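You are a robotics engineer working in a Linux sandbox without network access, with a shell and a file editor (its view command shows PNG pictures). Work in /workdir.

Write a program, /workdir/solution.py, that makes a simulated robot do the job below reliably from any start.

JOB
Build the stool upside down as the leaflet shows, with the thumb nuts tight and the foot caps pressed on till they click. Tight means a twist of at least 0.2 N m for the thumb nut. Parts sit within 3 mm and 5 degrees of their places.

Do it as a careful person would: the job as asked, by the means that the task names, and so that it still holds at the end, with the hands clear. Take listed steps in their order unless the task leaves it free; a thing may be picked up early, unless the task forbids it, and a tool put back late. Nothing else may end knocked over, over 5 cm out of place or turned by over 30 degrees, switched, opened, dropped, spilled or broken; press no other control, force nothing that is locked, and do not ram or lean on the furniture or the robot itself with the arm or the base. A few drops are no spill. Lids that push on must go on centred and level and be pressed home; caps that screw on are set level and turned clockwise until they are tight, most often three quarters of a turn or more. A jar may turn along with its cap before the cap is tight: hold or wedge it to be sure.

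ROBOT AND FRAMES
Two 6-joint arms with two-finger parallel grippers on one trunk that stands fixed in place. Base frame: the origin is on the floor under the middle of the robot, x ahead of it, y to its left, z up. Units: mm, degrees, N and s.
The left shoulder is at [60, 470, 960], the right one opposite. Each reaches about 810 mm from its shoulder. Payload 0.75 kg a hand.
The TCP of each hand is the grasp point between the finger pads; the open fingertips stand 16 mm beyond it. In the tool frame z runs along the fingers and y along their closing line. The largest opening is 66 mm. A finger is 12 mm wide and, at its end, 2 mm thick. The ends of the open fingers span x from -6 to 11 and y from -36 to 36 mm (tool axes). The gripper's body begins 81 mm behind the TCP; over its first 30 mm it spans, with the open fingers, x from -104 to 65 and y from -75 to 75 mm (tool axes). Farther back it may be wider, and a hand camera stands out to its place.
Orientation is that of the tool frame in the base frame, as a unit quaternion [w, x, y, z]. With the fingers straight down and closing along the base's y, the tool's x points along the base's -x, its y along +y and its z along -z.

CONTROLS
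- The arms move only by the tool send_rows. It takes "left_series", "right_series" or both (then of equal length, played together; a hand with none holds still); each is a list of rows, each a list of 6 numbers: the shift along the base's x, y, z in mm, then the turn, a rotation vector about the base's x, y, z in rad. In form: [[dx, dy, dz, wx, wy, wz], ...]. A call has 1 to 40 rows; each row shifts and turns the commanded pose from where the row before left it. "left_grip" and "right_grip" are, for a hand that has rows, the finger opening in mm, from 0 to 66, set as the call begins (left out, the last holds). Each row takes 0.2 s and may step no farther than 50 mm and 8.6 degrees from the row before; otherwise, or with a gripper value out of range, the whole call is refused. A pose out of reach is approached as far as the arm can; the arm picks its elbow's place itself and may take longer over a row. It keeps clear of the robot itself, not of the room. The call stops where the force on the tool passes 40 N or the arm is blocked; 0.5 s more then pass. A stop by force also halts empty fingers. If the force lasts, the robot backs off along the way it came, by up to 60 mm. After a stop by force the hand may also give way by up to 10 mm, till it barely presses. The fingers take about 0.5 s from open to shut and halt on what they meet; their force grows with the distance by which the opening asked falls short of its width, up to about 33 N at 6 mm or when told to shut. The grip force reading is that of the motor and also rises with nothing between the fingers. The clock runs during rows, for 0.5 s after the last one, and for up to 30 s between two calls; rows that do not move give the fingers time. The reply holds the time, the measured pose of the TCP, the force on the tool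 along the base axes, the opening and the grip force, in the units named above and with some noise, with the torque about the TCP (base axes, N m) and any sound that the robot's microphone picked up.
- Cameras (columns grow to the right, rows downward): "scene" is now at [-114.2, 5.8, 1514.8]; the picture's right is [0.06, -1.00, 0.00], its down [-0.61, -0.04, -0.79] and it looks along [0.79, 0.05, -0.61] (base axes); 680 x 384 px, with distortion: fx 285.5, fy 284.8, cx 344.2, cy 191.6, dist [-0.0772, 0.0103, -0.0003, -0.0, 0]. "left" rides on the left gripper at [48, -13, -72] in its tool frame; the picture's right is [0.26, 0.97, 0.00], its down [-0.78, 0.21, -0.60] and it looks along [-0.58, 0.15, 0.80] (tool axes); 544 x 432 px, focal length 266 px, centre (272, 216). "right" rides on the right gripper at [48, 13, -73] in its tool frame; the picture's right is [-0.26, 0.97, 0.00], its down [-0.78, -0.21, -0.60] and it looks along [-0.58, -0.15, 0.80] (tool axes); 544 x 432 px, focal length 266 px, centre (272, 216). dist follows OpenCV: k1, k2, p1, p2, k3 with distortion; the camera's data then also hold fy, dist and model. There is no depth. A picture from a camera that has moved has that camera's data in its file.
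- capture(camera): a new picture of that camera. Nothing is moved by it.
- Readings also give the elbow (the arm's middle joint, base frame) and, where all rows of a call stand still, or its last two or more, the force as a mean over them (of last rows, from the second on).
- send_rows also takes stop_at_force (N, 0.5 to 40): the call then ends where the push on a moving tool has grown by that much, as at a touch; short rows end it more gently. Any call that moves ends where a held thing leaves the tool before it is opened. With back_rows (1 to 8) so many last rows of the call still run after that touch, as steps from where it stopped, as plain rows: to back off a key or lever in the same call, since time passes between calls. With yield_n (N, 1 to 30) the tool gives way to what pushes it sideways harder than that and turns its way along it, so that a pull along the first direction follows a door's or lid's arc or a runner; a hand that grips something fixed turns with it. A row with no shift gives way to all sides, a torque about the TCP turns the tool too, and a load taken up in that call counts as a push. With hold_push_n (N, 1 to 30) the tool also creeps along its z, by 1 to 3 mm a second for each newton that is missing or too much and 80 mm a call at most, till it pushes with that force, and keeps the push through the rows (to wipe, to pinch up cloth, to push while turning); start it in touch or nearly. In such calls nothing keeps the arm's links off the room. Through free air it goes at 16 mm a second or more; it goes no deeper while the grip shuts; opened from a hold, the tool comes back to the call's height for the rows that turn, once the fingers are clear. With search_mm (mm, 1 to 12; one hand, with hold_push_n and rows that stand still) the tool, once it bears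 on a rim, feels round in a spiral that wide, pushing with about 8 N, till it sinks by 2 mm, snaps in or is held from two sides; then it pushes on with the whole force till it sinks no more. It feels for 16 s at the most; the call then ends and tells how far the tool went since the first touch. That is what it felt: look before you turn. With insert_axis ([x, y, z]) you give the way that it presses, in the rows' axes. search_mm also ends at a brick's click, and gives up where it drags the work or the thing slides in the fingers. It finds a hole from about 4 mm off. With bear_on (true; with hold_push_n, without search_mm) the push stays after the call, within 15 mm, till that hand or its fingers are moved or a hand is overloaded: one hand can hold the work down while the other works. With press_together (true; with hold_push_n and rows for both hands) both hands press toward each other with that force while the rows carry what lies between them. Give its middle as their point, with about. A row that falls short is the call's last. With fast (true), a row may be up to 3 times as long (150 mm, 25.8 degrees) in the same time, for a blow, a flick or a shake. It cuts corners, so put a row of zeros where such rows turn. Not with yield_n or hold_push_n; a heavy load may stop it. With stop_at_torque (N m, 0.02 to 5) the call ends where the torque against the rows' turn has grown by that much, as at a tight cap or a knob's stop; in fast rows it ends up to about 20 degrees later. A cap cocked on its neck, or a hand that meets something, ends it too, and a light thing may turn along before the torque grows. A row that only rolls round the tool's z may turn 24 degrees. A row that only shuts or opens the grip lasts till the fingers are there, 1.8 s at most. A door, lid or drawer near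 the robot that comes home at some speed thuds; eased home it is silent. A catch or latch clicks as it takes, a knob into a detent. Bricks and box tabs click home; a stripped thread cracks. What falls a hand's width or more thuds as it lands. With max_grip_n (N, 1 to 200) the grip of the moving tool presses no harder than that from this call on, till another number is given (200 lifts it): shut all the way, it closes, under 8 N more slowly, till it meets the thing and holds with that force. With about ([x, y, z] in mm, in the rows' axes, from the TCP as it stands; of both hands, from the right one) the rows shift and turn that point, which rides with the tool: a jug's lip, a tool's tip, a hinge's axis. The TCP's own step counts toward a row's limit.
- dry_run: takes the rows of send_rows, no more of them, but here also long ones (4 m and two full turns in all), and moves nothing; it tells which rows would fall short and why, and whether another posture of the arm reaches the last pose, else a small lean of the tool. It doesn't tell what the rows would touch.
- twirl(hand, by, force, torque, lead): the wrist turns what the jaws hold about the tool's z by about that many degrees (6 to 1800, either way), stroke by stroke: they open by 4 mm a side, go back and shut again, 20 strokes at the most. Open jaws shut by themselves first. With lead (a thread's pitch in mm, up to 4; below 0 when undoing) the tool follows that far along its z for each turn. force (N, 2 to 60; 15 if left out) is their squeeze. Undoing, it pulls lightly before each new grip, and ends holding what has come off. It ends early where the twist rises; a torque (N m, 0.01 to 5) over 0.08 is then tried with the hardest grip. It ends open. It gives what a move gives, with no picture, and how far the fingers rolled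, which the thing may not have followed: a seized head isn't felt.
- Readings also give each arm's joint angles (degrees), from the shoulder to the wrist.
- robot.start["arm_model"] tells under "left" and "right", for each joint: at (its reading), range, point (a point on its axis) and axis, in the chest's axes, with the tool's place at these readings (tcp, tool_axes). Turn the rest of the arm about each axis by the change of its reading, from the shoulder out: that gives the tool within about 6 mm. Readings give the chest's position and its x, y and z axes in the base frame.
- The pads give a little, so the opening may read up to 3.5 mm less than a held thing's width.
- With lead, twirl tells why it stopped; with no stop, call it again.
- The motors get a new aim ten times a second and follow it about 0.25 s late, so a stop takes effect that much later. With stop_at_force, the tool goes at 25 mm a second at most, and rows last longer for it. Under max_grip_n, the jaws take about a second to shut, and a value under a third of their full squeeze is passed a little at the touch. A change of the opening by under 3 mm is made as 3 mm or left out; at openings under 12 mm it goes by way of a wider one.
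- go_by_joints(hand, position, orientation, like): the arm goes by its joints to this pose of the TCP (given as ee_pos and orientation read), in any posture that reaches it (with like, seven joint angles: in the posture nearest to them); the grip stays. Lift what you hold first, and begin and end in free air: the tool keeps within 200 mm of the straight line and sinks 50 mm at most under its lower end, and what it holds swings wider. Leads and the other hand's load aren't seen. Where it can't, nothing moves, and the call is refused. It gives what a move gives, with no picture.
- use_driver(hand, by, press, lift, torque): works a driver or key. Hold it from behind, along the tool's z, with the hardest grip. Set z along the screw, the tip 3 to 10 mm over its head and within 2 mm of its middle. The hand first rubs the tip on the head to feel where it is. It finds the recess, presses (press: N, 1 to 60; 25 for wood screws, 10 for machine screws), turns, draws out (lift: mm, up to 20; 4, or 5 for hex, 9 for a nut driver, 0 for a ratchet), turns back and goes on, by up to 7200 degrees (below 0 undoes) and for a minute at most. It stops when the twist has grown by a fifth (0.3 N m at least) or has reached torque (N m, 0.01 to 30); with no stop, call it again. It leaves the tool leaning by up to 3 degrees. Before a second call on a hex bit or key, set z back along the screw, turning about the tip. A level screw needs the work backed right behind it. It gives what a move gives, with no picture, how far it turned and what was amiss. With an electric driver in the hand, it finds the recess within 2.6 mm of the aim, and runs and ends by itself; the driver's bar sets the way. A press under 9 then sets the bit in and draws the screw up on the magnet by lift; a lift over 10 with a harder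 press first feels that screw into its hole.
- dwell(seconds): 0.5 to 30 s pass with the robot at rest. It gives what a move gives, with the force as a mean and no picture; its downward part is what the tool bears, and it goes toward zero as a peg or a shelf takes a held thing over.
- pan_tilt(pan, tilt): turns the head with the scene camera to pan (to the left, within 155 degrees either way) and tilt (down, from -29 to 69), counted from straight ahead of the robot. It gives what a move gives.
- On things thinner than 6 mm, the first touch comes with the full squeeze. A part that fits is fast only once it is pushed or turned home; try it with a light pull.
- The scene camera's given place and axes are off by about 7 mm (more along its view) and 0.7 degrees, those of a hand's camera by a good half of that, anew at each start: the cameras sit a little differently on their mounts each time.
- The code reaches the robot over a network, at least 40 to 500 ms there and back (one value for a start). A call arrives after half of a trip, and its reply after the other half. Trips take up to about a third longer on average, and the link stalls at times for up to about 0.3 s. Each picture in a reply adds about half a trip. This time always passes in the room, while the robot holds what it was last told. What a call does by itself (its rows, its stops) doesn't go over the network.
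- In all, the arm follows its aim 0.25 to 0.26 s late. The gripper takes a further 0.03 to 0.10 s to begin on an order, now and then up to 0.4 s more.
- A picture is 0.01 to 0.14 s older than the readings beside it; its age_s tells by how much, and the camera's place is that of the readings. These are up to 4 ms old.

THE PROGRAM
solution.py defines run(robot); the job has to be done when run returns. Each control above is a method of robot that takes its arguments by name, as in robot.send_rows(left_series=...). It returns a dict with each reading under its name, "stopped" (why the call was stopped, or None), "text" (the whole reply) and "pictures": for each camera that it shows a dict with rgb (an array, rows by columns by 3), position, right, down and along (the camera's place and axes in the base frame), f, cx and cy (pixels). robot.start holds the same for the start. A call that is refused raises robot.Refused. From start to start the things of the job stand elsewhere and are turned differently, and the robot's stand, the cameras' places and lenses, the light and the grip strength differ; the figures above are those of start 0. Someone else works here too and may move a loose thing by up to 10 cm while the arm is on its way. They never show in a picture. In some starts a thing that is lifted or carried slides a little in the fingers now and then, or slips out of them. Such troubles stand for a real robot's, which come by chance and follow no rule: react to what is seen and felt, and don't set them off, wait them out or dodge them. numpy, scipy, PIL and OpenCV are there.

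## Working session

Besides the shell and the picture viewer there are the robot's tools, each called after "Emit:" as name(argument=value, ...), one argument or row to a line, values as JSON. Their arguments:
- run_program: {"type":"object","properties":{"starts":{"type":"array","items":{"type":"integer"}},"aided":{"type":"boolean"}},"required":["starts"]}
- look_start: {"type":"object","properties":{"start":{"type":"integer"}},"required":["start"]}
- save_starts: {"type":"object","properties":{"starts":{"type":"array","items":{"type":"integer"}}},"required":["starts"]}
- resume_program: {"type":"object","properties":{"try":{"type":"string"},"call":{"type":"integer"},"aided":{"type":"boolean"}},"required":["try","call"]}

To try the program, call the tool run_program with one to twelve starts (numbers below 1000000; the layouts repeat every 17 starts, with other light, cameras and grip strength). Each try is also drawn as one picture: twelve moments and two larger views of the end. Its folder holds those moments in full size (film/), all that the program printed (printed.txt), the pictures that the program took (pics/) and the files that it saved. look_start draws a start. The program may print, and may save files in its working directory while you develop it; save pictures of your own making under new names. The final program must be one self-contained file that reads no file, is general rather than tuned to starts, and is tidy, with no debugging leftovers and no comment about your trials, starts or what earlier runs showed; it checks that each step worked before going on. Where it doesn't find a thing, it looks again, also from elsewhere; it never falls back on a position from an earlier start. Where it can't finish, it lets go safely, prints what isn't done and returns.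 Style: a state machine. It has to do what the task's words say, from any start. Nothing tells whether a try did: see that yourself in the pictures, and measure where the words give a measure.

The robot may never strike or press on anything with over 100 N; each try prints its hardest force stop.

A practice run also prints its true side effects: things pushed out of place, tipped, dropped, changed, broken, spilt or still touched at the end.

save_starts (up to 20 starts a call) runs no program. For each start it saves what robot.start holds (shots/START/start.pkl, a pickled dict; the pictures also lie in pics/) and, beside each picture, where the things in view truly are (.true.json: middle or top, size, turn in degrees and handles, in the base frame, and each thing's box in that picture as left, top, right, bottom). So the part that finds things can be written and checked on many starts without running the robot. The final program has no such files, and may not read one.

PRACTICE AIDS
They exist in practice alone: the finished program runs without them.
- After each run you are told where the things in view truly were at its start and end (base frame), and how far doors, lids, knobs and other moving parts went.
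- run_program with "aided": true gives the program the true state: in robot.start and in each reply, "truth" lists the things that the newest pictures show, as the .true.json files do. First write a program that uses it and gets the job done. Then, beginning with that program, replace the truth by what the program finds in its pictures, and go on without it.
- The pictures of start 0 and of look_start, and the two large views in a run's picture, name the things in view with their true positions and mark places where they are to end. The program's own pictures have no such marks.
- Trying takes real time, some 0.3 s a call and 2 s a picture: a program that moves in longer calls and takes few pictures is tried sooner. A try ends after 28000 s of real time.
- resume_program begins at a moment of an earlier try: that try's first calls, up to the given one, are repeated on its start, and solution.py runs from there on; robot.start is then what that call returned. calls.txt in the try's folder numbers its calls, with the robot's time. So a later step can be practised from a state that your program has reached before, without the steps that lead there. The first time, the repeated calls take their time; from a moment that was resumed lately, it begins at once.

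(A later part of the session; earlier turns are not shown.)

```bash
cd /workdir; cat src/l_job.py
```

```text
# ---------------------------------------------------------------- the job

SURVEY_VIEWS = [(290, 440, 1020, -15, 0), (430, 470, 1000, 15, 0), (420, 240, 1000, -30, 10), (290, 130, 1020, -15, 0)]
HOLD, AXIS = Pose(None, GRIP), Pose(None, GRIP * (0.5, 0, 1))
TIGHT, NUT_TRAVEL = 0.26, 6.0
SEATED = spread((0.5, 0.5, 0.1), 0.03, 0.3)
MOST_UPSETS, MOST_MOVES, MOST_PULLS, MOST_TRIES, MOST_STROKES = 30, 80, 12, 5, 45


class State(enum.Enum):
    SURVEY, CHOOSE, SEARCH, RECOVER, DRAW_SEAT, PICK, SET_DOWN, FIT, CHECK, TIGHTEN, PRESS, REGROUP, DONE, GIVE_UP = range(14)


class Slot:
    """A place on the stool that wants a part."""

    def __init__(self, kind, x, y, z, yaw=0.0):
        self.kind, self.pose = kind, Pose.flat(x, y, z, yaw)
        self.thing, self.fast, self.turned = None, kind not in (NUT, CAP), 0.0

    def holds(self, thing, seat):
        """Whether the thing sits here as it should; a nut or a cap may still have some way to go."""
        off = (seat.place * self.pose).inv * thing.place
        aside, most_lean = (4.5, 7) if self.kind is CAP else (2.6, {WASHER: 6, NUT: 7}.get(self.kind, 2))
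        return (thing.kind is self.kind and np.linalg.norm(off.t[:2]) < aside and off.lean < most_lean
                and -2.5 < off.t[2] < {NUT: NUT_TRAVEL + 2, CAP: 12}.get(self.kind, 1.8)
                and (not self.kind.period or abs(wrap(off.yaw, self.kind.period)) < (8 if self.kind is CAP else 2.5)))

    def seated(self, pose):
        """The pose of a part that is seen at this pose and lies flat here; a leg has no play."""
        return self.pose if self.kind is LEG else Pose.flat(*pose.t[:2], self.pose.t[2], pose.yaw)


def stool_slots(grain):
    """The leaflet's steps in their order. The straps run along the wood's grain."""
    strap, washer, nut = np.cumsum([SEAT_TOP + PLATE_TOP, STRAP_TOP, WASHER_TOP])
    return [*(Slot(LEG, *corner * POST_AT, SEAT_TOP, 90 * k) for k, corner in enumerate(CORNERS)),
            *(Slot(STRAP, 0, at, strap) if grain > 0 else Slot(STRAP, at, 0, strap, 90) for at in (-STUD_AT, STUD_AT)),
            *(Slot(WASHER, *corner * STUD_AT, washer) for corner in CORNERS),
            *(Slot(NUT, *corner * STUD_AT, nut) for corner in CORNERS),
            *(Slot(CAP, *corner * POST_AT, SEAT_TOP + POST_TOP - CAP_DEPTH) for corner in CORNERS)]


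class Joint:
    """A held part and its place on the seat or on a leg, both measured at the mouth of the part's hole."""

    def __init__(self, move, world):
        self.thing, self.mouth = move.thing, Pose(None, PLATE_HOLE * (move.thing.kind is LEG))
        self.base, self.local = world.seat, move.slot.pose * Pose(about(2, move.turn))
        if move.thing.kind is CAP:
            self.base = min(world.of(LEG), key=lambda leg: np.linalg.norm((leg.place.t - move.goal.t)[:2]))
            self.local = Pose.flat(0, 0, POST_TOP - CAP_DEPTH, 90 * round((move.goal.yaw - self.base.place.yaw) / 90))
            world.belief.loosen(self.base, spread((0.3, 0.3, 0.1), 0.03))

    @property
    def place(self):
        return self.base.place * self.local

    @property
    def frame(self):
        return self.thing.pose * self.mouth

    @property
    def miss(self):
        return (self.thing.place * self.mouth).t - self.goal(0).t

    @property
    def lean(self):
        return (self.place.inv * self.thing.place).lean

    def goal(self, height):
        return (self.place * self.mouth).shifted(height * Z)

    def tool(self, height):
        return self.goal(height) * self.frame.inv


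def clearance(thing, level):
    return thing.place(thing.kind.hull)[:, 2].min() - level


class Job:
    """The state machine: each state does one thing, checks it and names the next state."""

    def __init__(self, robot):
        self.cell = Cell(robot)
        self.world, self.belief, self.arms = self.cell.world, self.cell.belief, self.cell.arms
        self.planner = self.move = self.slot = self.last_seen = None
        self.slots = []
        self.upsets = self.moves = self.pulls = 0
        self.state = State.SURVEY

    def run(self):
        while self.state not in (State.DONE, State.GIVE_UP):
            save_state(self, self.state.name)  #DBG
            try:
                self.state = getattr(self, self.state.name.lower())()
            except (Upset, self.cell.robot.Refused) as upset:
                dbg("UPSET", self.state.name, repr(upset))  #DBG
                self.upsets += 1
                if self.move:
                    self.move.thing.troubles += 1
                    self.planner.shun(self.move, self.state is State.PICK)
                self.state = State.REGROUP if self.upsets < MOST_UPSETS + 5 else State.GIVE_UP
        self.finish()

    # states

    def survey(self):
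        cell = self.cell
        for arm in self.arms:
            arm.find_mount(Picture(cell.robot.start["pictures"][arm.name]))
            cell.aim_anew(arm, arm.q + (0, -2, 0, 0, 2, 0))
        for arm in self.arms:
            cell.park(arm)
        cell.overlook()
        for arm, (x, y, z, yaw, tilt) in itertools.product(self.arms, SURVEY_VIEWS):
            cell.travel(arm, Pose(about(2, yaw * arm.side) @ about(1, -tilt) @ DOWN, (x, y * arm.side, z)))
            cell.look(arm, 620)
        if self.world.seat is None:
            raise Upset("the seat is not in sight")
        self.planner, self.slots = Planner(self.world, self.arms, cell.robot.start), stool_slots(self.world.grain)
        return State.CHOOSE

    def choose(self):
        world, self.move = self.world, None
        for slot, thing in itertools.product(self.slots, world.things):
            if slot.thing is None and thing.loose and slot.holds(thing, world.seat):
                slot.thing, thing.loose = thing, False
                if slot.fast:
                    self.belief.hand_over(thing, world.seat, slot.seated(world.seat.place.inv * thing.place), SEATED)
        if self.moves > MOST_MOVES or self.upsets > MOST_UPSETS:
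            return State.GIVE_UP
        for thing in world.things:
            if thing.loose and thing.kind.stances and thing.troubles > 1:
                world.lose(thing)
        if world.fallen:
            return State.RECOVER
        for thing in world.things:
            if thing.loose and thing.tipped:
                self.move = self.planner.righting(thing)
                return State.PICK
        self.slot = next((slot for slot in self.slots if slot.thing and not slot.fast), None)
        if self.slot:
            return State.TIGHTEN if self.slot.kind is NUT else State.PRESS
        kind = next((slot.kind for slot in self.slots if slot.thing is None), None)
        if kind is None:
            return State.DONE
        if {kind, LEG} & set(world.short_of()):
            return State.SEARCH
        if self.pulls < MOST_PULLS and not any(slot.thing for slot in self.slots) and self.planner.stud_reach(np.zeros(3)) > NUT_REACH:
            return State.DRAW_SEAT
        things, slots = [t for t in world.of(kind) if t.loose], [s for s in self.slots if s.kind is kind and s.thing is None]
        self.move = self.planner.next_move(things, slots)
        return State.PICK

    def search(self):
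        """Looks where the missing thing was last seen, at dark spots in the head's picture, then all over the table."""
        world = self.world
        wanted = {LEG, next(slot.kind for slot in self.slots if slot.thing is None)}
        picture = self._overlook()
        claim(picture, [t for t in world.things if t.kind is not SEAT])
        hints = [p.t for p in spot(picture, NUT, WORK_AREA, TABLE_Z, 0.5) if world.inside_table(p.t) > 8][:6]
        (near, *sweep), eyes = self._sweep(world.seat.place.t if self.last_seen is None else self.last_seen), []
        for point in [near, *hints, *sweep]:
            if wanted & set(world.short_of()):
                self._look_at(point, eyes)
        for kind in wanted & set(world.short_of()):
            if not kind.stances:
                return State.GIVE_UP
            world.lose(world.add(kind, Pose(None, near), RESTING))
        return State.CHOOSE

    def recover(self):
        """Finds a small part that has fallen: near its last place, in the head's picture, then all over the table."""
        world, thing, tried, eyes = self.world, self.world.fallen[0], [], []
        near, *sweep = self._sweep(thing.place.t)
        for point in [near, None, *sweep]:
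            picture = self._overlook() if point is None else self._look_at(point, eyes, distance=240)
            traces = sorted(world.traces(picture, thing.kind), key=lambda p: np.linalg.norm(p - near)) if picture else []
            dbg("  traces", *traces)  #DBG
            for trace in traces[:5]:
                if all(np.linalg.norm(trace - other) > 20 for other in tried):
                    tried.append(trace)
                    if self._examine(thing, trace):
                        return State.CHOOSE
        return State.GIVE_UP

    def draw_seat(self):
        """Draws the seat nearer by a stud, a little at a time and by the stud that keeps it from turning."""
        cell, seat, planner = self.cell, self.world.seat, self.planner
        shift, in_the_way = planner.seat_shift()
        dbg("  seat at", seat.place.t, "%.1f" % seat.place.yaw, "reach %.0f" % planner.stud_reach(np.zeros(3)), "shift", shift, [t.kind.name for t in in_the_way])  #DBG
        if in_the_way:
            self.move = planner.to_spot(in_the_way[0], keep_out=lambda p, room: planner.swept_gap(p[None], 1.2 * shift) < room + 25)
            return State.PICK
        if not shift.any():
            self.pulls = MOST_PULLS
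            return State.CHOOSE
        self.pulls += 1
        levers = STUDS @ seat.place.r.T
        turned = wrap(seat.place.yaw, 90)
        leading = np.argsort(-levers @ shift)[:2]
        stud = STUDS[min(leading, key=lambda k: np.cross(levers[k], shift)[2] * turned)]
        self.move = planner.pinch(stud)
        arm, handling = self.move.arm, HANDLING[SEAT]
        self._close_in(self.move)
        if abs(arm.width - handling.width) > 2.5:
            raise Upset("missed the stud")
        before = arm.place
        pull = unit(shift) * (1.25 * min(np.linalg.norm(shift), 22 + 5 * abs(turned), 42) + 5)
        cell.line(arm, before.shifted(pull), 6, free=False)
        cell.aim_anew(arm)
        moved = (arm.place(GRIP) - before(GRIP)) * (1, 1, 0)
        spin = np.cross(seat.place.r @ stud, moved)[2] / 22000
        seat.pose = seat.pose.nudged(np.r_[moved - np.cross(spin * Z, seat.place.r @ stud), 0, 0, spin])
        self.belief.loosen(seat, spread((2, 2, 0), 0, 3), seat.pose(stud))
        self._withdraw(arm, handling)
        cell.look(arm)
        return State.CHOOSE

    def pick(self):
        cell, move = self.cell, self.move
        if move.cost > WORST_COST:
            return State.GIVE_UP
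        arm, thing, handling = move.arm, move.thing, HANDLING[move.thing.kind]
        dbg("PICK", thing.kind.name, thing.place.t, arm.name, "cost %.1f" % move.cost, "tilt %.0f" % (180 - move.grasp.lean), "to", move.goal.t, "slot" if move.slot else "spot")  #DBG
        self.moves += 1
        self.last_seen = thing.place(thing.kind.middle)
        self._close_in(move)
        if abs(arm.width - handling.width) > 2.5:
            self.belief.loosen(thing, spread((3, 3, 0.5), 0, 5))
            raise Upset("missed the " + thing.kind.name)
        pose = arm.place.inv * thing.place
        pose = pose.shifted(-Y * pose(move.grasp(GRIP) * (thing.kind is LEG, thing.kind is LEG, 1))[1])
        self.belief.hand_over(thing, arm, pose, spread((1, 0.3, 1), 1.5), GRIP)
        thing.loose, arm.held = False, thing
        arm.load, arm.load_at = handling.weight, pose(handling.centre)
        if move.slides:
            cell.slide(arm, move.goal.shifted(Z))
        else:
            cell.line(arm, arm.place.shifted((handling.entry + 22) * Z), 10)
            self._look_at_held(arm)
        return State.FIT if move.slot else State.SET_DOWN

    def set_down(self):
        cell, move = self.cell, self.move
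        arm, thing = move.arm, move.thing
        level = move.goal(thing.kind.hull)[:, 2].min()
        if move.tips or np.linalg.norm((thing.place.t - move.goal.t)[:2]) > 25 and not move.slides:
            cell.travel(arm, move.goal.shifted(28 * Z) * (move.grasp if move.tips else thing.pose.inv))
        cell.look(arm)
        goal = thing.place.shifted(-clearance(thing, level) * Z) if move.tips else Pose.flat(*thing.place.t[:2], level, thing.place.yaw)
        with contextlib.suppress(Upset):
            if clearance(thing, level) > 8:
                cell.line(arm, goal.shifted(6 * Z) * thing.pose.inv, 8)
            if clearance(thing, level) > 1.5:
                cell.lower(arm, thing.pose, goal, 2.5 * (thing.kind is not LEG))
        held = abs(arm.width - HANDLING[thing.kind].width) < 4
        self._let_go(arm)
        self.world.lay(thing, Pose.flat(*thing.place.t[:2], level, thing.place.yaw), spread((3, 3, 0.2), 0.1, 3))
        thing.loose = True
        self._withdraw(arm, HANDLING[thing.kind])
        if move.tips or not held:
            self._lose(thing)
        cell.look(arm)
        return State.CHOOSE

    def fit(self):
        """Brings the held part over its stud or post, and tries till it goes on."""
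        cell, move, seat = self.cell, self.move, self.world.seat
        arm, thing, entry = move.arm, move.thing, HANDLING[move.thing.kind].entry
        joint = Joint(move, self.world)
        self.belief.loosen(seat, spread((0.7, 0.7, 0), 0, 0.2))
        above = joint.tool(entry + 26)
        if arm.pinned(arm.joints_for(above, None)):
            above = above.shifted(8 * unit((arm.shoulder - above.t) * (1, 1, 0)))
        cell.travel(arm, above)
        for _ in range(MOST_TRIES):
            self._hover(joint)
            if self._put_on(joint):
                break
            cell.aim_anew(arm)
            cell.line(arm, arm.place.shifted((entry + 12 - joint.miss[2]) * Z), 8, free=False)
        else:
            raise Upset("the %s does not go on" % thing.kind.name)
        self._let_go(arm)
        self.belief.hand_over(thing, seat, seat.place.inv * joint.place.shifted(NUT_TRAVEL * Z * (thing.kind is NUT)),
                              spread((0.8, 0.8, 2.5), 1.5))
        self._withdraw(arm, HANDLING[thing.kind])
        return State.CHECK

    def check(self):
        move, seat = self.move, self.world.seat
        thing, eyes = move.thing, [move.arm.camera.place.t]
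        if thing.kind is CAP and move.slot.fast:
            move.slot.thing = thing
            self.belief.loosen(thing, SEATED, kept=0.0)
            self.cell.look(move.arm)
            return State.CHOOSE
        support = self.cell.look(move.arm).get(thing, 0)
        dbg("CHECK", thing.kind.name, "%.2f" % support, D(thing.place.minus(move.goal)))  #DBG
        while (support < 0.45 or not move.slot.holds(thing, seat)) and len(eyes) < 3:
            self.belief.loosen(thing, spread((1, 1, 3), 2))
            if self._look_at(thing.place(thing.kind.middle * (1, 1, 0)), eyes):
                support = self.cell.support.get(thing, 0)
            dbg("CHECK again", thing.kind.name, "%.2f" % support, D(thing.place.minus(move.goal)))  #DBG
        thing.loose = True
        if support >= 0.35 and move.slot.holds(thing, seat):
            return State.CHOOSE
        if support < 0.35 or thing.kind.stances:
            self._lose(thing)
        raise Upset("the %s does not sit right" % thing.kind.name)

    def tighten(self):
        """Turns the nut clockwise, stroke by stroke, till it is down and bears the twist."""
        cell, slot, seat = self.cell, self.slot, self.world.seat
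        nut, handling = slot.thing, HANDLING[NUT]
        arm, middle, angle = self.planner.strokes(nut)

        def height():
            return (seat.place.inv * nut.place).t[2] - slot.pose.t[2]

        def goal(r, back=0):
            return Pose(r, (seat.place * slot.pose)((0, 0, np.clip(height(), 0, NUT_TRAVEL) + 10)) - back * r[:, 2])

        cell.travel(arm, goal(middle.r, 45) * AXIS.inv, handling.opening)
        cell.look(arm)
        self._make_sure_of_stool(arm)
        cell.line(arm, goal(middle.r) * AXIS.inv, 10)
        half_way, stalls = arm.aim[5], 0
        for stroke in range(MOST_STROKES):
            span = min(angle, 1150 / max(180 - middle.lean, 1)) if slot.turned < 400 else angle
            self._roll(arm, half_way - span / 2 - arm.aim[5], handling.opening)
            if stroke % 4 == 0 or stalls:
                self.belief.loosen(nut, spread((0.1, 0.1, 0.7), 0.2))
                cell.look(arm, 250)
            miss = goal(middle.r).t - (arm.place * AXIS).t
            if stroke == 0 or np.any(abs(miss @ arm.place.r) > (2.2, 2.8, 1.8)):
                cell.settle(arm, AXIS, goal(arm.place.r), spread(1.2, 3), 3)
                cell.aim_anew(arm)
            turned, stalled = self._roll(arm, span, 0, stop_at_torque=TIGHT)
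            dbg("STROKE", stroke, "turned %.0f twist %.2f width %.1f" % (turned, stalled, arm.width), "height %.1f" % height(), "miss", miss @ arm.place.r)  #DBG
            if abs(arm.width - handling.width) > 3.5:
                slot.thing, slot.turned = None, 0.0
                self._lose(nut)
                raise Upset("lost hold of the nut")
            nut.pose = nut.pose.shifted(-np.clip(height(), 0, turned / 360) * Z)
            slot.turned += turned
            stalls = stalls + 1 if stalled else 0
            slot.fast = stalls > 2 and slot.turned > 330 * NUT_TRAVEL or stalls > 4 and height() < 2 or slot.turned > 700 * NUT_TRAVEL
            if slot.fast or stalls > 6:
                break
        if not slot.fast:
            raise Upset("the nut does not come tight")
        cell.aim_anew(arm)
        self._withdraw(arm, handling)
        return State.CHOOSE

    def press(self):
        """Presses a cap that has not clicked from above, with the shut fingers."""
        cell, slot, seat = self.cell, self.slot, self.world.seat
        cap, tips = slot.thing, Pose(None, GRIP + 2.3 * Z)
        self.move = self.planner.pinch(seat.place.inv(cap.place((0, 0, CAP_TOP + 12))))
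        arm = self.move.arm

        def goal(height):
            return Pose(seat.place.r @ self.move.grasp.r, cap.place((0, 0, CAP_TOP)) + height * Z)

        cell.travel(arm, goal(40) * tips.inv, 0)
        cell.look(arm)
        cell.line(arm, goal(8) * tips.inv, 10)
        cell.look(arm)
        cell.settle(arm, tips, goal(5), spread(1.5, 3, 10))
        cell.lower(arm, tips, goal(0), 2.5)
        clicked = self._press_home(arm, tips.t)
        cell.aim_anew(arm)
        self._rise(arm, 45)
        self.belief.loosen(cap, spread((0.3, 0.3, 3), 2))
        cell.look(arm)
        slot.fast = clicked or (seat.place.inv * cap.place).t[2] < slot.pose.t[2] + 1
        if not slot.fast:
            raise Upset("the cap does not click")
        return State.CHOOSE

    def regroup(self):
        """After an upset: puts down what is held, or takes the empty hand out of the way."""
        cell = self.cell
        for arm in self.arms:
            thing = arm.held
            if thing and abs(arm.width - HANDLING[thing.kind].width) < 4:
                cell.look(arm)
                self.move = self.planner.put_away(arm)
                low = clearance(thing, self.world.table.place.t[2]) < STUD_TOP + 5
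                if low and np.linalg.norm((self.move.goal.t - thing.place.t)[:2]) > 25:
                    self._rise(arm, HANDLING[thing.kind].entry + 10)
                return State.SET_DOWN
            if thing:
                self._lose(thing)
                arm.held, arm.load = None, 0.0
            if not arm.parked:
                cell.aim_anew(arm)
                cell.grip(arm, max(arm.width + 12, 32) if arm.width < 30 else arm.width)
                self._rise(arm, 45)
                cell.look(arm)
        return State.CHOOSE if self.planner else State.SURVEY

    def finish(self):
        for arm in self.arms:
            with contextlib.suppress(Upset, self.cell.robot.Refused):
                if arm.held:
                    self._leave_below(arm)
                self.cell.park(arm)
        undone = [slot.kind.name for slot in self.slots if not (slot.thing and slot.fast)] if self.slots else ["everything"]
        print("The stool is built." if not undone else "Not done: " + ", ".join(undone) + ".")

    # parts of states

    def _rise(self, arm, height):
        for shift in (height * Z, -height * arm.place.r[:, 2]):
            with contextlib.suppress(Upset):
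                return self.cell.line(arm, arm.place.shifted(shift), 10, free=False)

    def _leave_below(self, arm):
        """Lowers what the arm holds till it rests on something, and lets go."""
        thing = arm.held
        with contextlib.suppress(Upset):
            for _ in range(3):
                self.cell.lower(arm, thing.pose, thing.place.shifted(-clearance(thing, self.world.table.place.t[2]) * Z), 1.5)
        self._let_go(arm)
        self.world.lay(thing, thing.place, ASKEW)
        self._withdraw(arm, HANDLING[thing.kind])

    def _lose(self, thing):
        self.last_seen = thing.place(thing.kind.middle)
        self.world.lose(thing)

    def _sweep(self, near):
        """The point below this one, then points all over the table, the nearest first."""
        points = grid(range(290, 900, 130), range(-650, 651, 130), [TABLE_Z])
        points = sorted(points[self.world.inside_table(points) > 0], key=lambda p: np.linalg.norm(p - near))
        return [np.r_[p[:2], self.world.level(p) + 8] for p in [near, *points]]

    def _overlook(self):
        for arm in self.arms:
            self.cell.park(arm)
        return self.cell.overlook()

    def _look_at(self, point, eyes, **options):
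        """Takes a hand's camera to look at a point, away from where eyes have been. Returns the picture, if there is a way."""
        view = self.planner.view(point, eyes, **options)
        if view.cost > 25:
            eyes.append(point)
            return None
        self.cell.travel(view.arm, view.goal, 66)
        eyes.append(view.arm.camera.place.t)
        self.cell.look(view.arm, 480)
        return self.cell.picture

    def _examine(self, thing, point):
        """Looks at what may be a fallen part from three sides. Tells whether it is."""
        pictures, eyes = [], []
        while len(pictures) < 3 and len(eyes) < 2 + 2 * bool(pictures):
            picture = self._look_at(point, eyes, aslant=True)
            traces = [p for p in self.world.traces(picture, thing.kind) if np.linalg.norm(p - point) < 40] if picture else []
            if traces:
                point = point + (min(traces, key=lambda p: np.linalg.norm(p - point)) - point) / (1 + len(pictures))
                pictures.append(picture)
        save_views(self, thing, pictures, point)  #DBG
        return len(pictures) > 1 and self.world.find_fallen(pictures, thing, point)

    def _make_sure_of_stool(self, arm):
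        """Looks for the stool from the head if the hand's last picture did not show it where it is thought to be."""
        if self.world.stool_support(self.cell.support) < 0.42:
            self.belief.loosen(self.world.seat, spread((6, 6, 0), 0, 2))
            self.cell.overlook()
            if self.world.stool_support(self.cell.look(arm)) < 0.42:
                raise Upset("the stool is not where it was")

    def _close_in(self, move):
        """Brings the open fingers round the thing, looking on the way, and shuts them."""
        cell, arm, thing, kind, handling = self.cell, move.arm, move.thing, move.thing.kind, HANDLING[move.thing.kind]
        planned, flat = thing.place, kind is WASHER and self.world.lies_flat(thing)
        grasp, frame = move.grasp, HOLD
        if flat:
            frame = Pose(None, GRIP + (np.clip(-12 * grasp.r[2, 0], -3.5, 3.5), 0, 2.3))
            grasp = Pose(grasp.r) * frame.inv

        def tool(back):
            r = turn(thing.place.minus(planned)[5] * Z) @ planned.r @ grasp.r
            return Pose(r, thing.place(grasp(frame.t))) * Pose(None, -frame.t - back * Z)

        cell.travel(arm, tool(handling.standoff), handling.opening)
        self.belief.loosen(thing, spread((1.5, 1.5, 0.1), 0, 1.5 if kind.period else 0))
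        for back in (0.4 * handling.standoff, 4 if flat else 0):
            support = cell.look(arm).get(thing, 0)
            off = thing.place.minus(planned)
            if thing not in self.world.things or thing.kind is not kind or np.linalg.norm(off[:3]) > 14 or abs(off[5]) > 0.25:
                self.move = None
                raise Upset("the %s is not where it was" % kind.name)
            if support < kind.least_support:
                self.belief.loosen(thing, spread((4, 4, 0.5), 0, 5))
                raise Upset("the %s is not seen clearly" % kind.name)
            cell.line(arm, tool(back), 12)
        cell.look(arm)
        across = 0.7 if kind is WASHER else 1.0
        cell.settle(arm, frame, tool(3 if flat else 0) * frame, spread((across, across, 1.5 if flat else across), 1.5, 1 if kind.period else 5))
        if flat:
            cell.lower(arm, frame, tool(0) * frame, 2.0)
        cell.grip(arm, 0)
        dbg("  gripped", kind.name, arm.width, arm.squeeze, D((arm.place * frame).minus(tool(0) * frame)))  #DBG

    def _hover(self, joint):
        """Lines the held part up just over its stud or post."""
        arm, kind, entry = self.move.arm, joint.thing.kind, HANDLING[joint.thing.kind].entry
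        self._look_at_held(arm)
        self._make_sure_of_stool(arm)
        self.cell.line(arm, joint.tool(entry + 7), 8)
        self._look_at_held(arm)
        tolerance = spread((2, 2, 3), 2 if kind in (WASHER, NUT) else 0.8, 0.6 if kind.period else 9)
        self.cell.settle(arm, joint.frame, joint.goal(entry + 6), tolerance, 3)
        if self._look_at_held(arm) < kind.least_support:
            raise Upset("the %s is not seen clearly in the hand" % kind.name)

    def _put_on(self, joint):
        """Feels the part onto its stud or post and takes it down. Tells whether it got there."""
        cell, arm, kind, handling = self.cell, self.move.arm, joint.thing.kind, HANDLING[joint.thing.kind]
        entered = cell.feel_in(arm, joint.frame, joint.goal(handling.entry - 0.5))
        cell.heard = ""
        if kind is CAP or kind is NUT and not entered:
            entered = cell.search_in(arm, 20 if kind is CAP else 6)
        if cell.heard_click():
            self.move.slot.fast = True
            return True
        if not entered:
            return False
        self._look_at_held(arm)
        dbg("  entered", joint.miss, "%.1f" % joint.lean)  #DBG
        if joint.miss[2] > handling.entry - 1.5 or np.linalg.norm(joint.miss[:2]) > 3.5:
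            return False
        if kind is CAP:
            self.move.slot.fast = joint.miss[2] < 10 and self._press_home(arm, joint.thing.pose((0, 0, CAP_TOP / 2)))
            return joint.miss[2] < 10
        rest, press = {LEG: (0, 4), STRAP: (0, 2.5), WASHER: (3.5, 0), NUT: (NUT_TRAVEL, 2.5)}[kind]
        with contextlib.suppress(Upset):
            cell.lower(arm, joint.frame, joint.goal(rest), press)
        if kind in (WASHER, NUT):
            dbg("  down", joint.miss, "%.1f" % joint.lean)  #DBG
            return kind is WASHER or abs(joint.miss[2] - NUT_TRAVEL) < 2.3
        self._look_at_held(arm)
        dbg("  down", joint.miss, "%.1f" % joint.lean)  #DBG
        return joint.miss[2] < 4.5 and joint.lean < 4

    def _look_at_held(self, arm):
        """Makes sure that the thing is still well held. Returns its support in the picture."""
        thing, handling = arm.held, HANDLING[arm.held.kind]
        if abs(arm.width - handling.width) > 4:
            raise Upset("dropped the " + thing.kind.name)
        support = self.cell.look(arm).get(thing, 1.0)
        slip = self.move.grasp * thing.pose
        if np.linalg.norm(slip.inv(self.move.grasp(GRIP)) - self.move.grasp(GRIP)) > handling.most_slip or slip.lean > 14:
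            raise Upset("the %s has slipped in the fingers" % thing.kind.name)
        return support

    def _let_go(self, arm):
        thing, arm.held, arm.load = arm.held, None, 0.0
        self.cell.aim_anew(arm)
        self.cell.grip(arm, HANDLING[thing.kind].opening)

    def _withdraw(self, arm, handling):
        if arm.width < handling.opening - 3:
            self.cell.grip(arm, handling.opening)
        self.cell.line(arm, arm.place * Pose(None, -handling.standoff * Z), 14)

    def _press_home(self, arm, point):
        """Presses ever harder till the cap clicks. Tells whether it did."""
        self.cell.heard = ""
        for force in (12, 18, 24, 30):
            self.cell.push(arm, point, force)
            dbg("  pushed", force, arm.force, arm.place(point), self.cell.heard)  #DBG
            if self.cell.heard_click():
                return True
        return False

    def _roll(self, arm, angle, grip, **options):
        """Sets the fingers, then rolls the hand. Returns how far it rolled, and whether the twist stopped it."""
        axis, count, before = Links(arm.shoulder, arm.aim).tool.r[:, 2], int(abs(angle) / 22) + 1, arm.q[5]
        arm.aim = arm.aim + (0, 0, 0, 0, 0, angle)
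        reply = self.cell.play(arm, [[0.0] * 6] * 3 + [[0, 0, 0, *(axis * math.radians(angle / count)).tolist()]] * count, grip, **options)
        return arm.q[5] - before, "torque" in (reply["stopped"] or "")


def run(robot):
    robot = Tap(robot)  #DBG
    if RESUME: return resume(robot)  #DBG
    Job(robot).run()
```

```bash
cd /workdir; sed -n 250,284p src/h_world.py; cat src/e_parts.py; sed -n 1,25p src/f_belief.py; cat dev/views.py
```

```text
                claim(picture, others)
                if kind is not NUT and kind not in self.short_of():
                    break
        return found

    def traces(self, picture, kind):
        """Where the picture shows something that may be a fallen part of this kind."""
        claim(picture, [t for t in self.things if t.kind.paint == kind.paint], 2)
        if kind is WASHER:
            for box in SEAT.boxes[1:]:
                picture.cover(picture.claimed, self.seat.place(grid(*box)))
        level = self.table.place.t[2] + kind.middle[2]
        low, high = blots(picture, kind, level + 3), blots(picture, kind, level + SEAT_TOP + 5)
        points = np.vstack([low[~self.over_seat(low)], high[self.over_seat(high)]])
        return points[self.inside_table(points) > 5]

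    def find_fallen(self, pictures, thing, near):
        """Works out from several pictures how a fallen part lies near this point. Tells whether it is there."""
        screens = [(t.shape, t.place) for t in self.things if np.linalg.norm(t.place.t - near) < 200]
        options = size_up(pictures, thing.kind, centre_of_blot(pictures, thing.kind, near), screens)
        dbg("  sized up", thing.kind.name, *("| %.2f %.2f lean %.0f %s" % (*o[:2], o[2].lean, o[2](thing.kind.middle)) for o in options[:3]))  #DBG
        _, support, place = options[0]
        if support < 0.35:
            return False
        self.fallen.remove(thing)
        self.things.append(thing)
        thing.loose, thing.clarity, thing.troubles = True, np.inf, 0
        self.lay(thing, place, spread(1.5, 4))
        return True

    def chart(self, picture):
        """Takes the table's outline and the leaflet's place from a picture of the whole table."""
        self.outline = table_outline(picture)
        for place in spot(picture, LEAFLET, (450, 1000, -500, 500), TABLE_Z, 0.7)[:1]:
            self.add(LEAFLET, place, np.zeros(6))


# ---------------------------------------------------------------- the parts

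SEAT_HALF, SEAT_TOP, STUD_TOP, STUD_AT, POST_AT = 150.0, 22.0, 42.0, 70.0, 125.0
POST_TOP, PLATE_TOP, STRAP_TOP, WASHER_TOP, NUT_TOP, CAP_TOP, CAP_DEPTH = 178.0, 3.0, 5.0, 2.0, 17.0, 24.0, 18.0
REST_TOP, PEG_TOP, PEGS = 14.0, 18.0, (-75, -25, 25, 75)
PLATE_HOLE = np.array([55.0, 55.0, 0.0])
CORNERS = np.array([(-1, -1), (1, -1), (1, 1), (-1, 1)])


class Kind:
    """A kind of thing: its shape, the boxes that it fills, points inside and outside by which it is spotted,
    and the ways it can come to lie after a fall (leans, each with the span of its headings)."""

    def __init__(self, name, period, boxes, shape=(), paint=None, inside=(), outside=(), leans=()):
        self.name, self.period, self.shape, self.paint = name, period, shape, paint
        self.boxes = np.array(boxes, float).reshape(-1, 3, 2)
        self.inside, self.outside = (np.vstack(p) if p else None for p in (inside, outside))
        self.corners = np.vstack([grid(*box) for box in self.boxes])
        self.hull = np.vstack([part.corners for part in shape if isinstance(part, Solid)] or [self.corners])
        self.middle = (self.corners.min(0) + self.corners.max(0)) / 2
        self.radius = np.linalg.norm((self.corners - self.middle)[:, :2], axis=1).max()
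        self.stances = [about(2, yaw) @ about(1, lean) for lean, span in leans for yaw in range(0, span, 15)]
        self.least_support = 0.2 if paint == "black" else 0.3


def seat_kind():
    levels = [(2, 0), (0, 2), (0, SEAT_TOP - 2), (2, SEAT_TOP)]
    shape = [Solid([(rounded_square(SEAT_HALF - inset, 12 - inset), z) for inset, z in levels], "wood")]
    boxes = [(-SEAT_HALF, SEAT_HALF, -SEAT_HALF, SEAT_HALF, 0, SEAT_TOP)]
    for x, y in CORNERS * STUD_AT:
        shape.append(turned([(3, SEAT_TOP), (3, STUD_TOP - 0.8), (2.2, STUD_TOP)], "steel", (x, y), 16))
        boxes.append((x - 3, x + 3, y - 3, y + 3, SEAT_TOP, STUD_TOP))
    for corner, place in itertools.product(CORNERS, ((125, 49), (49, 125))):
        shape.append(turned([(2, SEAT_TOP), (2, 29), (0.8, 31)], "steel", corner * place, 8))
    return Kind("seat", 90, boxes, shape, "wood", [along(rounded_square(142, 12), SEAT_TOP, 40), along(circle(50), SEAT_TOP, 8)],
                [along(rounded_square(165, 20), 11, 40)])


def leg_kind():
    plate = np.array([[8, 8], [82, 8], [82, 66], [66, 82], [8, 82]], float)
    shape = [prism(rounded_square(8, 1.2, 2), 0, POST_TOP, "gold"),
             prism(oblong(8, 88, -7.8, 7.8), 0, 15.8, "gold"), prism(oblong(-7.8, 7.8, 8, 88), 0, 15.8, "gold"),
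             prism(plate, 0, PLATE_TOP, "gold"), Hole(circle(3.4, PLATE_HOLE[:2]), PLATE_TOP, "gold"),
             Hole(circle(2.3, (76, 0)), 16, "gold"), Hole(circle(2.3, (0, 76)), 16, "gold")]
    boxes = [(-8, 8, -8, 8, 0, POST_TOP), (8, 88, -8, 8, 0, 16), (-8, 8, 8, 88, 0, 16), (8, 82, 8, 82, 0, PLATE_TOP)]
    inside = [grid([0], [0], range(30, 171, 10)), along(oblong(0, 73, 0, 73), 6, 20), along(circle(18, (38, 38)), 6, 4)]
    outside = [along(oblong(-22, 98, -22, 98), 6, 28), grid((-15, 15), (-15, 15), (90, 130, 170))]
    return Kind("leg", 360, boxes, shape, "gold", inside, outside)


SEAT, LEG = seat_kind(), leg_kind()
STRAP = Kind("strap", 180, (-85, 85, -12, 12, 0, STRAP_TOP),
             [prism(oblong(-85, 85, -12, 12), 0, STRAP_TOP, "black", False),
              *(Hole(circle(4.4, (x, 0)), STRAP_TOP, "black") for x in (-STUD_AT, STUD_AT))],
             "black", [along(oblong(-80, 80, -7, 7), 4, 30)], [along(oblong(-93, 93, -20, 20), 4, 40)])
WASHER = Kind("washer", 0, (-9, 9, -9, 9, 0, WASHER_TOP),
              [turned([(10, 0), (10, WASHER_TOP)], "steel"), Hole(circle(3.5), WASHER_TOP, "steel"), Hole(circle(3.5), 0, "steel", -1)],
              "steel", [along(circle(7), 2, 12)], [along(circle(14), 2, 16)], ((0, 1), (20, 360), (55, 360), (90, 180)))
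NUT = Kind("nut", 0, (-12, 12, -12, 12, 0, NUT_TOP),
           [turned([(12, 5), (12.9, 6), (12.9, NUT_TOP - 1), (12, NUT_TOP)], "black"), turned([(7.5, 0), (7.5, 5)], "black"),
            Hole(circle(3.7), NUT_TOP, "black"), Hole(circle(3.5), 0, "black", -1)],
           "black", [along(circle(9), 12, 12), along(circle(4), 12, 4)], [along(circle(23), 12, 20)],
           ((0, 1), (15, 360), (42, 360), (90, 360), (135, 360), (165, 360), (180, 1)))
CAP = Kind("cap", 90, (-11, 11, -11, 11, 0, CAP_TOP),
           [Solid([(oblong(-half, half, -half, half), z) for half, z in ((11, 0), (11, CAP_TOP - 2), (9.5, CAP_TOP))], "black", True),
            Hole(oblong(-8.5, 8.5, -8.5, 8.5), 0, "black", -1)],
           "black", [NUT.inside], [NUT.outside], ((0, 90), (90, 360), (180, 90)))
RACK = Kind("washer board", 180, [(-100, 100, -18, 18, 0, 6), *((x - 4, x + 4, -4, 4, 0, 21) for x in PEGS)],
            [prism(oblong(-100, 100, -18, 18), 0, 6, "wood", False)],
            "wood", [along(oblong(-95, 95, -12, 12), 6, 30)], [along(oblong(-110, 110, -28, 28), 6, 40)])
REST = Kind("strap rest", 180, [(x - 7, x + 7, -30, 30, 0, REST_TOP) for x in (-46, 46)])
LEAFLET = Kind("leaflet", 360, [(15 * k, 130 - 15 * k, -212, 212, 100 * k, 100 * k + 100) for k in range(3)], (), "steel",
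               [grid([3], np.linspace(-200, 200, 21), [8]), grid([10], (-204, -198, 198, 204), [30])],
               [grid([-12], np.linspace(-200, 200, 21), [0]), grid([10], (-232, -222, 222, 232), [30])])


# ---------------------------------------------------------------- what is known, and how well

def spread(shift, tilt, yaw=None):
    """Standard deviations of a pose, from mm along its three axes and degrees."""
    return np.r_[np.broadcast_to(shift, 3), np.radians([tilt, tilt, tilt if yaw is None else yaw])]


def carried(pose_r, lever):
    """Maps a shift and turn in the given axes to the shift and turn of a point at the end of the lever."""
    rates = np.zeros((6, 6))
    rates[:3, :3] = rates[3:, 3:] = pose_r
    rates[:3, 3:] = np.cross(pose_r.T, lever).T
    return rates


class Belief:
    """A Kalman filter over the errors of the arms and the poses of the things."""

    def __init__(self):
        self.cov = np.zeros((0, 0))
        self.members = []

    def add(self, member, sigmas):
exec(open('/workdir/dev/lib.py').read())
import time
def load_view(f):
    g=globals()
    class U(pickle.Unpickler):
        def persistent_load(s,i): return None if i[0]=='robot' else g[i[1]] if i[0]=='g' else g[i[1]][i[2]]
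    job,thing,pics,point,truth=U(open(f,'rb')).load(); P=[]
    for rgb,f_,c,pose,cast,blocked in pics:
        p=Picture(dict(f=f_,cx=c[0]+.5,cy=c[1]+.5,right=pose.r[:,0],down=pose.r[:,1],along=pose.r[:,2],position=pose.t,rgb=rgb),cast); p.blocked=blocked
        job.world.traces(p,thing.kind); P.append(p)
    return job,thing,P,point,truth
def files(*runs): return [f for r in runs for f in sorted(glob.glob(f'/workdir/runs/{r}/views/*.pkl'),key=lambda f:(f.split('/')[-3],int(os.path.basename(f)[:-4])))]
def tag(f): return f.split('/')[-3][9:]+':'+os.path.basename(f)[:-4]
def crop(p,point,items=(),mm=24,size=168):
    c=p.project(point); h=mm*p.f/np.linalg.norm(point-p.pose.t); k=size/2/h
    up=p.project(point+Z)-c; a=math.atan2(up[0],-up[1]); R=np.array([[math.cos(a),-math.sin(a)],[math.sin(a),math.cos(a)]])/k
    A=np.c_[R,c-R@(size/2,size/2)]
    im=cv2.warpAffine(p.rgb,A,(size,size),flags=cv2.INTER_CUBIC|cv2.WARP_INVERSE_MAP); im=np.clip(255*(np.clip(im,0,255)/255)**.6,0,255).astype('uint8')
    for kind,pose in items:
        e=Edges(p,kind.shape,pose,2,(),2.); 
        eye=pose.inv(p.pose.t); pts=np.vstack([Edges._sample(part,eye,p.f/3)[2] for part in kind.shape])
        hid=np.zeros(len(pts),bool)
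        for part in kind.shape:
            if isinstance(part,Solid): hid|=part.hides(pts,eye)
        for u in (p.project(pose(pts[~hid]))-A[:,2])@np.linalg.inv(R).T: cv2.circle(im,tuple(int(round(x)) for x in u),0,(0,255,255),-1)
    return im
if __name__=='__main__':
    ims=[]
    for f in files(*sys.argv[1:]):
        job,thing,P,point,truth=load_view(f)
        if len(P)<2: continue
        c=centre_of_blot(P,thing.kind,point)
        row=np.hstack([crop(p,c,size=150) for p in P]+[np.zeros((150,150,3),'uint8')]*(3-len(P))); cv2.putText(row,tag(f)+' '+thing.kind.name,(2,12),0,.45,(255,255,0),1); ims.append(row)
    tile(ims[:27],'/tmp/m.png',3,False)
```

```bash
cd /workdir; cat src/b_pic.py src/c_fit.py; sed -n 95,203p src/a_geom.py
```

```text
# ---------------------------------------------------------------- pictures

TABLE_CHROMA = np.array([-0.17, -0.10])


class Picture:
    """A pinhole picture, with the likelihood of each material at each pixel."""

    def __init__(self, data, cast=None):
        self.f = float(data["f"])
        self.centre = np.array([data["cx"], data["cy"]]) - 0.5
        axes = np.array([data["right"], data["down"], data["along"]], float).T
        self.given = Pose(Rotation.from_matrix(axes).as_matrix(), data["position"])
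        self.pose = self.given
        rgb = np.asarray(data["rgb"])
        self.size = np.array(rgb.shape[1::-1])
        if data.get("dist") is not None:
            lens = np.array([[self.f, 0, self.centre[0]], [0, data.get("fy", self.f), self.centre[1]], [0, 0, 1]])
            ideal = lens.copy()
            ideal[1, 1] = self.f
            rgb = cv2.undistort(rgb, lens, np.asarray(data["dist"], float), None, ideal)
        self.rgb = rgb.astype(np.float32)
        self.smooth = cv2.GaussianBlur(self.rgb, (0, 0), 0.6)
        self.blocked, self.claimed = np.zeros((2,) + rgb.shape[:2], np.uint8)
        self.blurred = {}
        self._sort_colours(cast)

    def _sort_colours(self, cast):
        soft = cv2.GaussianBlur(self.rgb, (0, 0), 0.9) + 4
        chroma = np.log(soft[..., [0, 2]] / soft[..., 1:2])
        self.grey = soft.mean(2)
        guess = TABLE_CHROMA + ((0.0, -0.09) if cast is None else cast)
        lit = (self.grey > 45) & (chroma[..., 0] < guess[0] + 0.09)
        greens = chroma[lit & (np.linalg.norm(chroma - guess, axis=2) < 0.17)]
        self.cast = guess - TABLE_CHROMA
        if len(greens) > 4000:
            guess = np.median(greens, 0)
            self.cast = np.median(greens[np.linalg.norm(greens - guess, axis=1) < 0.07], 0) - TABLE_CHROMA
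        red, blue = np.moveaxis(chroma - self.cast.astype(np.float32), 2, 0)
        green = sigmoid((-red - 0.075) / 0.02)
        self.bluish = blue > 0.08
        wood = sigmoid((red - 0.10) / 0.025) * sigmoid((red + 0.52 * blue) / 0.018)
        gold = sigmoid((-blue - 0.17) / 0.03) * sigmoid((red + 0.03) / 0.025) * (1 - wood)
        neutral = np.clip(1 - green - wood - gold, 0, 1)
        self.level = float(np.percentile(self.grey[green > 0.5], 70)) if np.sum(green > 0.5) > 4000 else 110.0
        light = np.clip(np.log(4 * self.grey / self.level) / 1.5, 0, 1)
        hued = np.maximum(green, (wood + gold) * sigmoid((self.grey - 24) / 2))
        self.paint = {"green": green, "wood": wood, "gold": gold, "steel": neutral * (0.3 + 0.7 * light),
                      "black": (1 - hued) * (1 - 0.5 * light ** 2), "dark": -np.log(self.grey) / 1.2}

    def shade(self, paint, blur):
        if (paint, blur) not in self.blurred:
            self.blurred[paint, blur] = cv2.GaussianBlur(self.paint[paint], (0, 0), blur)
        return self.blurred[paint, blur]

    def project(self, points, pose=None):
        seen = (pose or self.pose).inv(points)
        return seen[..., :2] / np.maximum(seen[..., 2:], 1e-3) * self.f + self.centre

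    def rays(self, pixels):
        flat = (np.asarray(pixels, float) - self.centre) / self.f
        return np.concatenate([flat, np.ones_like(flat[..., :1])], -1) @ self.pose.r.T

    def on_level(self, pixels, z):
        rays = self.rays(pixels)
        return self.pose.t + rays * ((z - self.pose.t[2]) / np.minimum(rays[..., 2:], -1e-3))

    def shows(self, pixels, margin=3):
        inside = np.all((pixels > margin) & (pixels < self.size - 1 - margin), -1)
        return inside & (read_at(self.blocked, pixels) == 0)

    def cover(self, mask, corners, margin=2):
        """Marks in the mask what a convex thing with these corners covers."""
        seen = self.pose.inv(corners)
        if np.sum(seen[:, 2] > 5) < 3:
            return
        seen[:, 2] = np.maximum(seen[:, 2], 5)
        hull = cv2.convexHull(np.clip(self.project(self.pose(seen)), -2e4, 2e4).round().astype(np.int32))
        cv2.fillConvexPoly(mask, hull, 1)
        cv2.polylines(mask, [hull], True, 1, 2 * margin + 1)

    def seek(self, pixels, normals, outline, paint, reach):
        """How far along each normal the edge lies, and how far that is to be trusted."""
        steps = np.arange(-reach - 4, reach + 4.01, 0.5)
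        line = pixels[:, None] + steps[None, :, None] * normals[:, None]
        across = normals[:, None, ::-1] * (0.9, -0.9)
        colour = sum(read_at(self.smooth, line + k * across) for k in (-1, 0, 1)) / 3
        slope = np.linalg.norm(np.gradient(colour, 0.5, axis=1), axis=2)
        strength = slope / np.sqrt(colour.mean(2) + 20)
        inner = np.cumsum(read_at(self.paint[paint], line), 1)
        drop = np.zeros_like(inner)
        drop[:, 6:-6] = (2 * inner[:, 6:-6] - inner[:, :-12] - inner[:, 12:]) / 6
        peak = (slope >= np.roll(slope, 1, 1)) & (slope > np.roll(slope, -1, 1)) & (abs(steps) <= reach)
        clear = strength / (strength + 0.8)
        merit = np.where(outline[:, None], np.clip(drop - 0.12, 0, 0.6) / 0.6 * np.sqrt(clear), 0.7 * clear * (strength > 0.3))
        merit = merit * peak * (1 - 0.5 * (steps / reach) ** 2)
        best = np.clip(merit.argmax(1), 2, len(steps) - 3)
        rows = np.arange(len(pixels))
        before, top, after = (slope[rows, best + k] for k in (-2, 0, 2))
        shift = steps[best] + np.clip(0.5 * (after - before) / np.maximum(2 * top - before - after, 1e-6), -0.5, 0.5)
        usable = self.shows(pixels + normals * shift[:, None])
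        return shift, merit[rows, best] * usable


def read_at(image, pixels):
    flat = np.asarray(pixels, np.float32).reshape(-1, 2)
    count = len(flat)
    padded = np.zeros((count // 1024 + 1, 1024, 2), np.float32)
    padded.reshape(-1, 2)[:count] = flat
    values = cv2.remap(image, padded, None, cv2.INTER_LINEAR, borderMode=cv2.BORDER_REPLICATE)
    return values.reshape((-1,) + image.shape[2:])[:count].reshape(np.shape(pixels)[:-1] + image.shape[2:])


# ---------------------------------------------------------------- fitting shapes to pictures

class Edges:
    """Points on a shape's edges, each with the line in a picture on which it was found."""

    def __init__(self, picture, shape, pose, reach, screens=(), step=3.0):
        eye = pose.inv(picture.pose.t)
        found = [self._sample(part, eye, picture.f / step) for part in shape]
        self.part = np.concatenate([np.full(len(f[0]), k) for k, f in enumerate(found)])
        self.edge, self.along, self.points, tangents, self.outline = (np.concatenate(c) for c in zip(*found))
        world = pose(self.points)
        self.pixels = picture.project(world)
        keep = picture.shows(self.pixels) & (picture.pose.inv(world)[:, 2] > 15)
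        for other, place in [(shape, pose), *screens]:
            index = np.flatnonzero(keep)
            local, other_eye = place.inv(world[index]), place.inv(picture.pose.t)
            for part in other:
                if isinstance(part, Solid):
                    keep[index[part.hides(local, other_eye)]] = False
        ahead = picture.project(pose(self.points + 0.05 * tangents))
        normals = unit((ahead - self.pixels)[:, ::-1] * (1, -1))
        inward = np.array([part.centre for part in shape])[self.part] - self.points
        inward = picture.project(pose(self.points + 0.05 * unit(inward))) - self.pixels
        self.normals = normals * -np.sign(np.sum(normals * inward, 1))[:, None]
        self.shift, self.weight = np.zeros((2, len(world)))
        self.slack = np.maximum(0.55 * picture.f / np.linalg.norm(self.points - eye, axis=1), 1)
        self._keep(keep)
        paints = np.array([part.paint for part in shape])[self.part]
        for paint in np.unique(paints):
            k = paints == paint
            self.shift[k], self.weight[k] = picture.seek(self.pixels[k], self.normals[k], self.outline[k], paint, reach)
        self.expected = len(self.points)
        self.rims = [(paint, self.points[k], self.normals[k]) for paint in np.unique(paints) for k in [self.outline & (paints == paint)]]
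        self._keep(self.weight > 0.05)
        self.pixels = self.pixels + self.normals * self.shift[:, None]

    @staticmethod
    def _sample(part, eye, density):
        index, outline = part.edges(eye)
        a, b = part.starts[index], part.ends[index]
        length = np.minimum(np.linalg.norm(unit(a - eye) - unit(b - eye), axis=1) * density, 60)
        ends = np.cumsum(length)
        total = length.sum()
        count = max(int(total), min(int(2.5 * total), 20))
        marks = (np.arange(count) + 0.5) * total / max(count, 1)
        k = np.searchsorted(ends, marks)
        along = 1 - (ends[k] - marks) / length[k]
        return index[k], along, a[k] + along[:, None] * (b - a)[k], unit(b - a)[k], outline[k]

    def _keep(self, keep):
        for name in ("part", "edge", "along", "points", "outline", "pixels", "normals", "shift", "weight", "slack"):
            setattr(self, name, getattr(self, name)[keep])

    def misfit(self, picture, pose, camera=None):
        return np.sum((picture.project(pose(self.points), camera) - self.pixels) * self.normals, 1)

    def support(self, picture, pose):
        """The share of the edges in view that the picture bears out."""
        return np.sum((abs(self.misfit(picture, pose)) < self.slack) & (self.weight > 0.2)) / max(self.expected, 1)

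    def equations(self, picture, pose, scale):
        """Normal equations for a shift and turn of the shape; a common thickening of its outline is left free."""
        world = pose(self.points)
        seen = picture.pose.inv(world)
        slope = np.c_[self.normals, -np.sum(self.normals * seen[:, :2], 1) / seen[:, 2]] * picture.f / seen[:, 2:]
        slope = slope @ picture.pose.r.T
        rows = np.c_[slope, np.cross(world - pose.t, slope), self.outline]
        misfit = self.misfit(picture, pose)
        scale = np.maximum(scale, 0.44 * self.slack)
        weight = self.weight / (1 + (misfit / scale) ** 2) / (0.6 * np.maximum(scale, 0.5)) ** 2
        weight *= (1 + len(weight) / 12) ** -0.6
        normal, pull = rows.T @ (rows * weight[:, None]), rows.T @ (weight * misfit)
        share = normal[:6, 6] / (normal[6, 6] + 0.25 ** -2)
        return normal[:6, :6] - np.outer(share, normal[6, :6]), pull[:6] - share * pull[6]
    def shifted(self, shift):
        return Pose(self.r, self.t + shift)

    def nudged(self, twist):
        """Shifted and turned about its own origin, along the parent's axes."""
        return Pose(turn(twist[3:]) @ self.r, self.t + twist[:3])

    def minus(self, other):
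        return np.r_[self.t - other.t, turn_of(self.r @ other.r.T)]


# ---------------------------------------------------------------- shapes

def circle(radius, centre=(0, 0), sides=32):
    a = np.arange(sides) * 2 * np.pi / sides
    return np.c_[np.cos(a), np.sin(a)] * radius * (1 + 3.3 / sides ** 2) + centre


def oblong(x0, x1, y0, y1):
    return np.array([[x0, y0], [x1, y0], [x1, y1], [x0, y1]], float)


def rounded_square(half, radius, steps=5):
    corners = []
    for k in range(4):
        a = np.radians(90 * k + np.linspace(0, 90, steps))
        centre = (half - radius) * np.sign([np.cos(a[1]), np.sin(a[1])])
        corners.append(centre + radius * np.c_[np.cos(a), np.sin(a)])
    return np.vstack(corners)


def along(outline, z, count):
    """Points spread evenly along a closed outline, at this height."""
    closed = np.vstack([outline, outline[:1]])
    way = np.r_[0, np.cumsum(np.linalg.norm(np.diff(closed, axis=0), axis=1))]
    marks = (np.arange(count) + 0.5) * way[-1] / count
    return np.c_[np.interp(marks, way, closed[:, 0]), np.interp(marks, way, closed[:, 1]), np.full(count, z)]


def grid(*axes):
    return np.array(list(itertools.product(*axes)), float)


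class Solid:
    """A convex solid made of like outlines stacked along z."""

    def __init__(self, levels, paint, creases=False):
        self.paint = paint
        v = np.array([np.c_[ring, np.full(len(ring), z)] for ring, z in levels])
        m, n, _ = v.shape
        ahead = np.roll(v, -1, axis=1)
        sides = unit(np.cross(ahead[:-1] - v[:-1], v[1:] - v[:-1])).reshape(-1, 3)
        self.normals = np.vstack([sides, -Z, Z])
        self.offsets = np.r_[np.sum(sides * v[:-1].reshape(-1, 3), 1), -v[0, 0, 2], v[-1, 0, 2]]
        face = np.arange((m - 1) * n).reshape(m - 1, n)
        below = np.vstack([np.full(n, face.size), face])
        above = np.vstack([face, np.full(n, face.size + 1)])
        self.starts = np.vstack([v.reshape(-1, 3), v[:-1].reshape(-1, 3)])
        self.ends = np.vstack([ahead.reshape(-1, 3), v[1:].reshape(-1, 3)])
        self.left = np.r_[below.ravel(), np.roll(face, 1, axis=1).ravel()]
        self.right = np.r_[above.ravel(), face.ravel()]
        bend = np.sum(self.normals[self.left] * self.normals[self.right], 1)
        self.sharp = (bend < 0.65) & creases
        self.corners = v.reshape(-1, 3)
        self.centre = self.corners.mean(0)
        self.radius = np.linalg.norm(self.corners - self.centre, axis=1).max()

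    def edges(self, eye):
        """Edges that face the eye: their numbers, and whether each is an outline."""
        facing = self.normals @ eye > self.offsets
        outline = facing[self.left] != facing[self.right]
        index = np.flatnonzero(outline | (self.sharp & facing[self.left]))
        return index, outline[index]

    def hides(self, points, eye, grow=-0.15):
        """Which of the points it hides from the eye."""
        rays = eye - points
        along = np.clip(np.sum((self.centre - points) * rays, 1) / np.sum(rays ** 2, 1), 0, 1)
        gap = np.linalg.norm(points + along[:, None] * rays - self.centre, axis=1)
        near = np.flatnonzero(gap < self.radius + abs(grow))
        room = self.offsets + grow - points[near] @ self.normals.T
        rate = rays[near] @ self.normals.T
        cut = room / np.where(abs(rate) < 1e-9, 1e-9, rate)
        first = np.where(rate <= -1e-9, cut, 0).max(1, initial=0)
        last = np.where(rate > -1e-9, cut, 1).min(1, initial=1)
        hidden = np.zeros(len(points), bool)
        hidden[near] = first < last
        return hidden


class Hole:
    """The rim of a hole in a face that looks up, or down."""

    def __init__(self, outline, z, paint, facing=1):
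        self.paint, self.facing = paint, facing
        self.starts = np.c_[outline, np.full(len(outline), z)]
        self.ends, self.centre = np.roll(self.starts, -1, axis=0), self.starts.mean(0)

    def edges(self, eye):
        count = len(self.starts) if (eye[2] - self.centre[2]) * self.facing > 0 else 0
        return np.arange(count), np.zeros(count, bool)


def turned(profile, paint, centre=(0, 0), sides=32, creases=False):
    return Solid([(circle(r, centre, sides), z) for r, z in profile], paint, creases)


def prism(outline, z0, z1, paint, creases=True):
    return Solid([(outline, z0), (outline, z1)], paint, creases)
```

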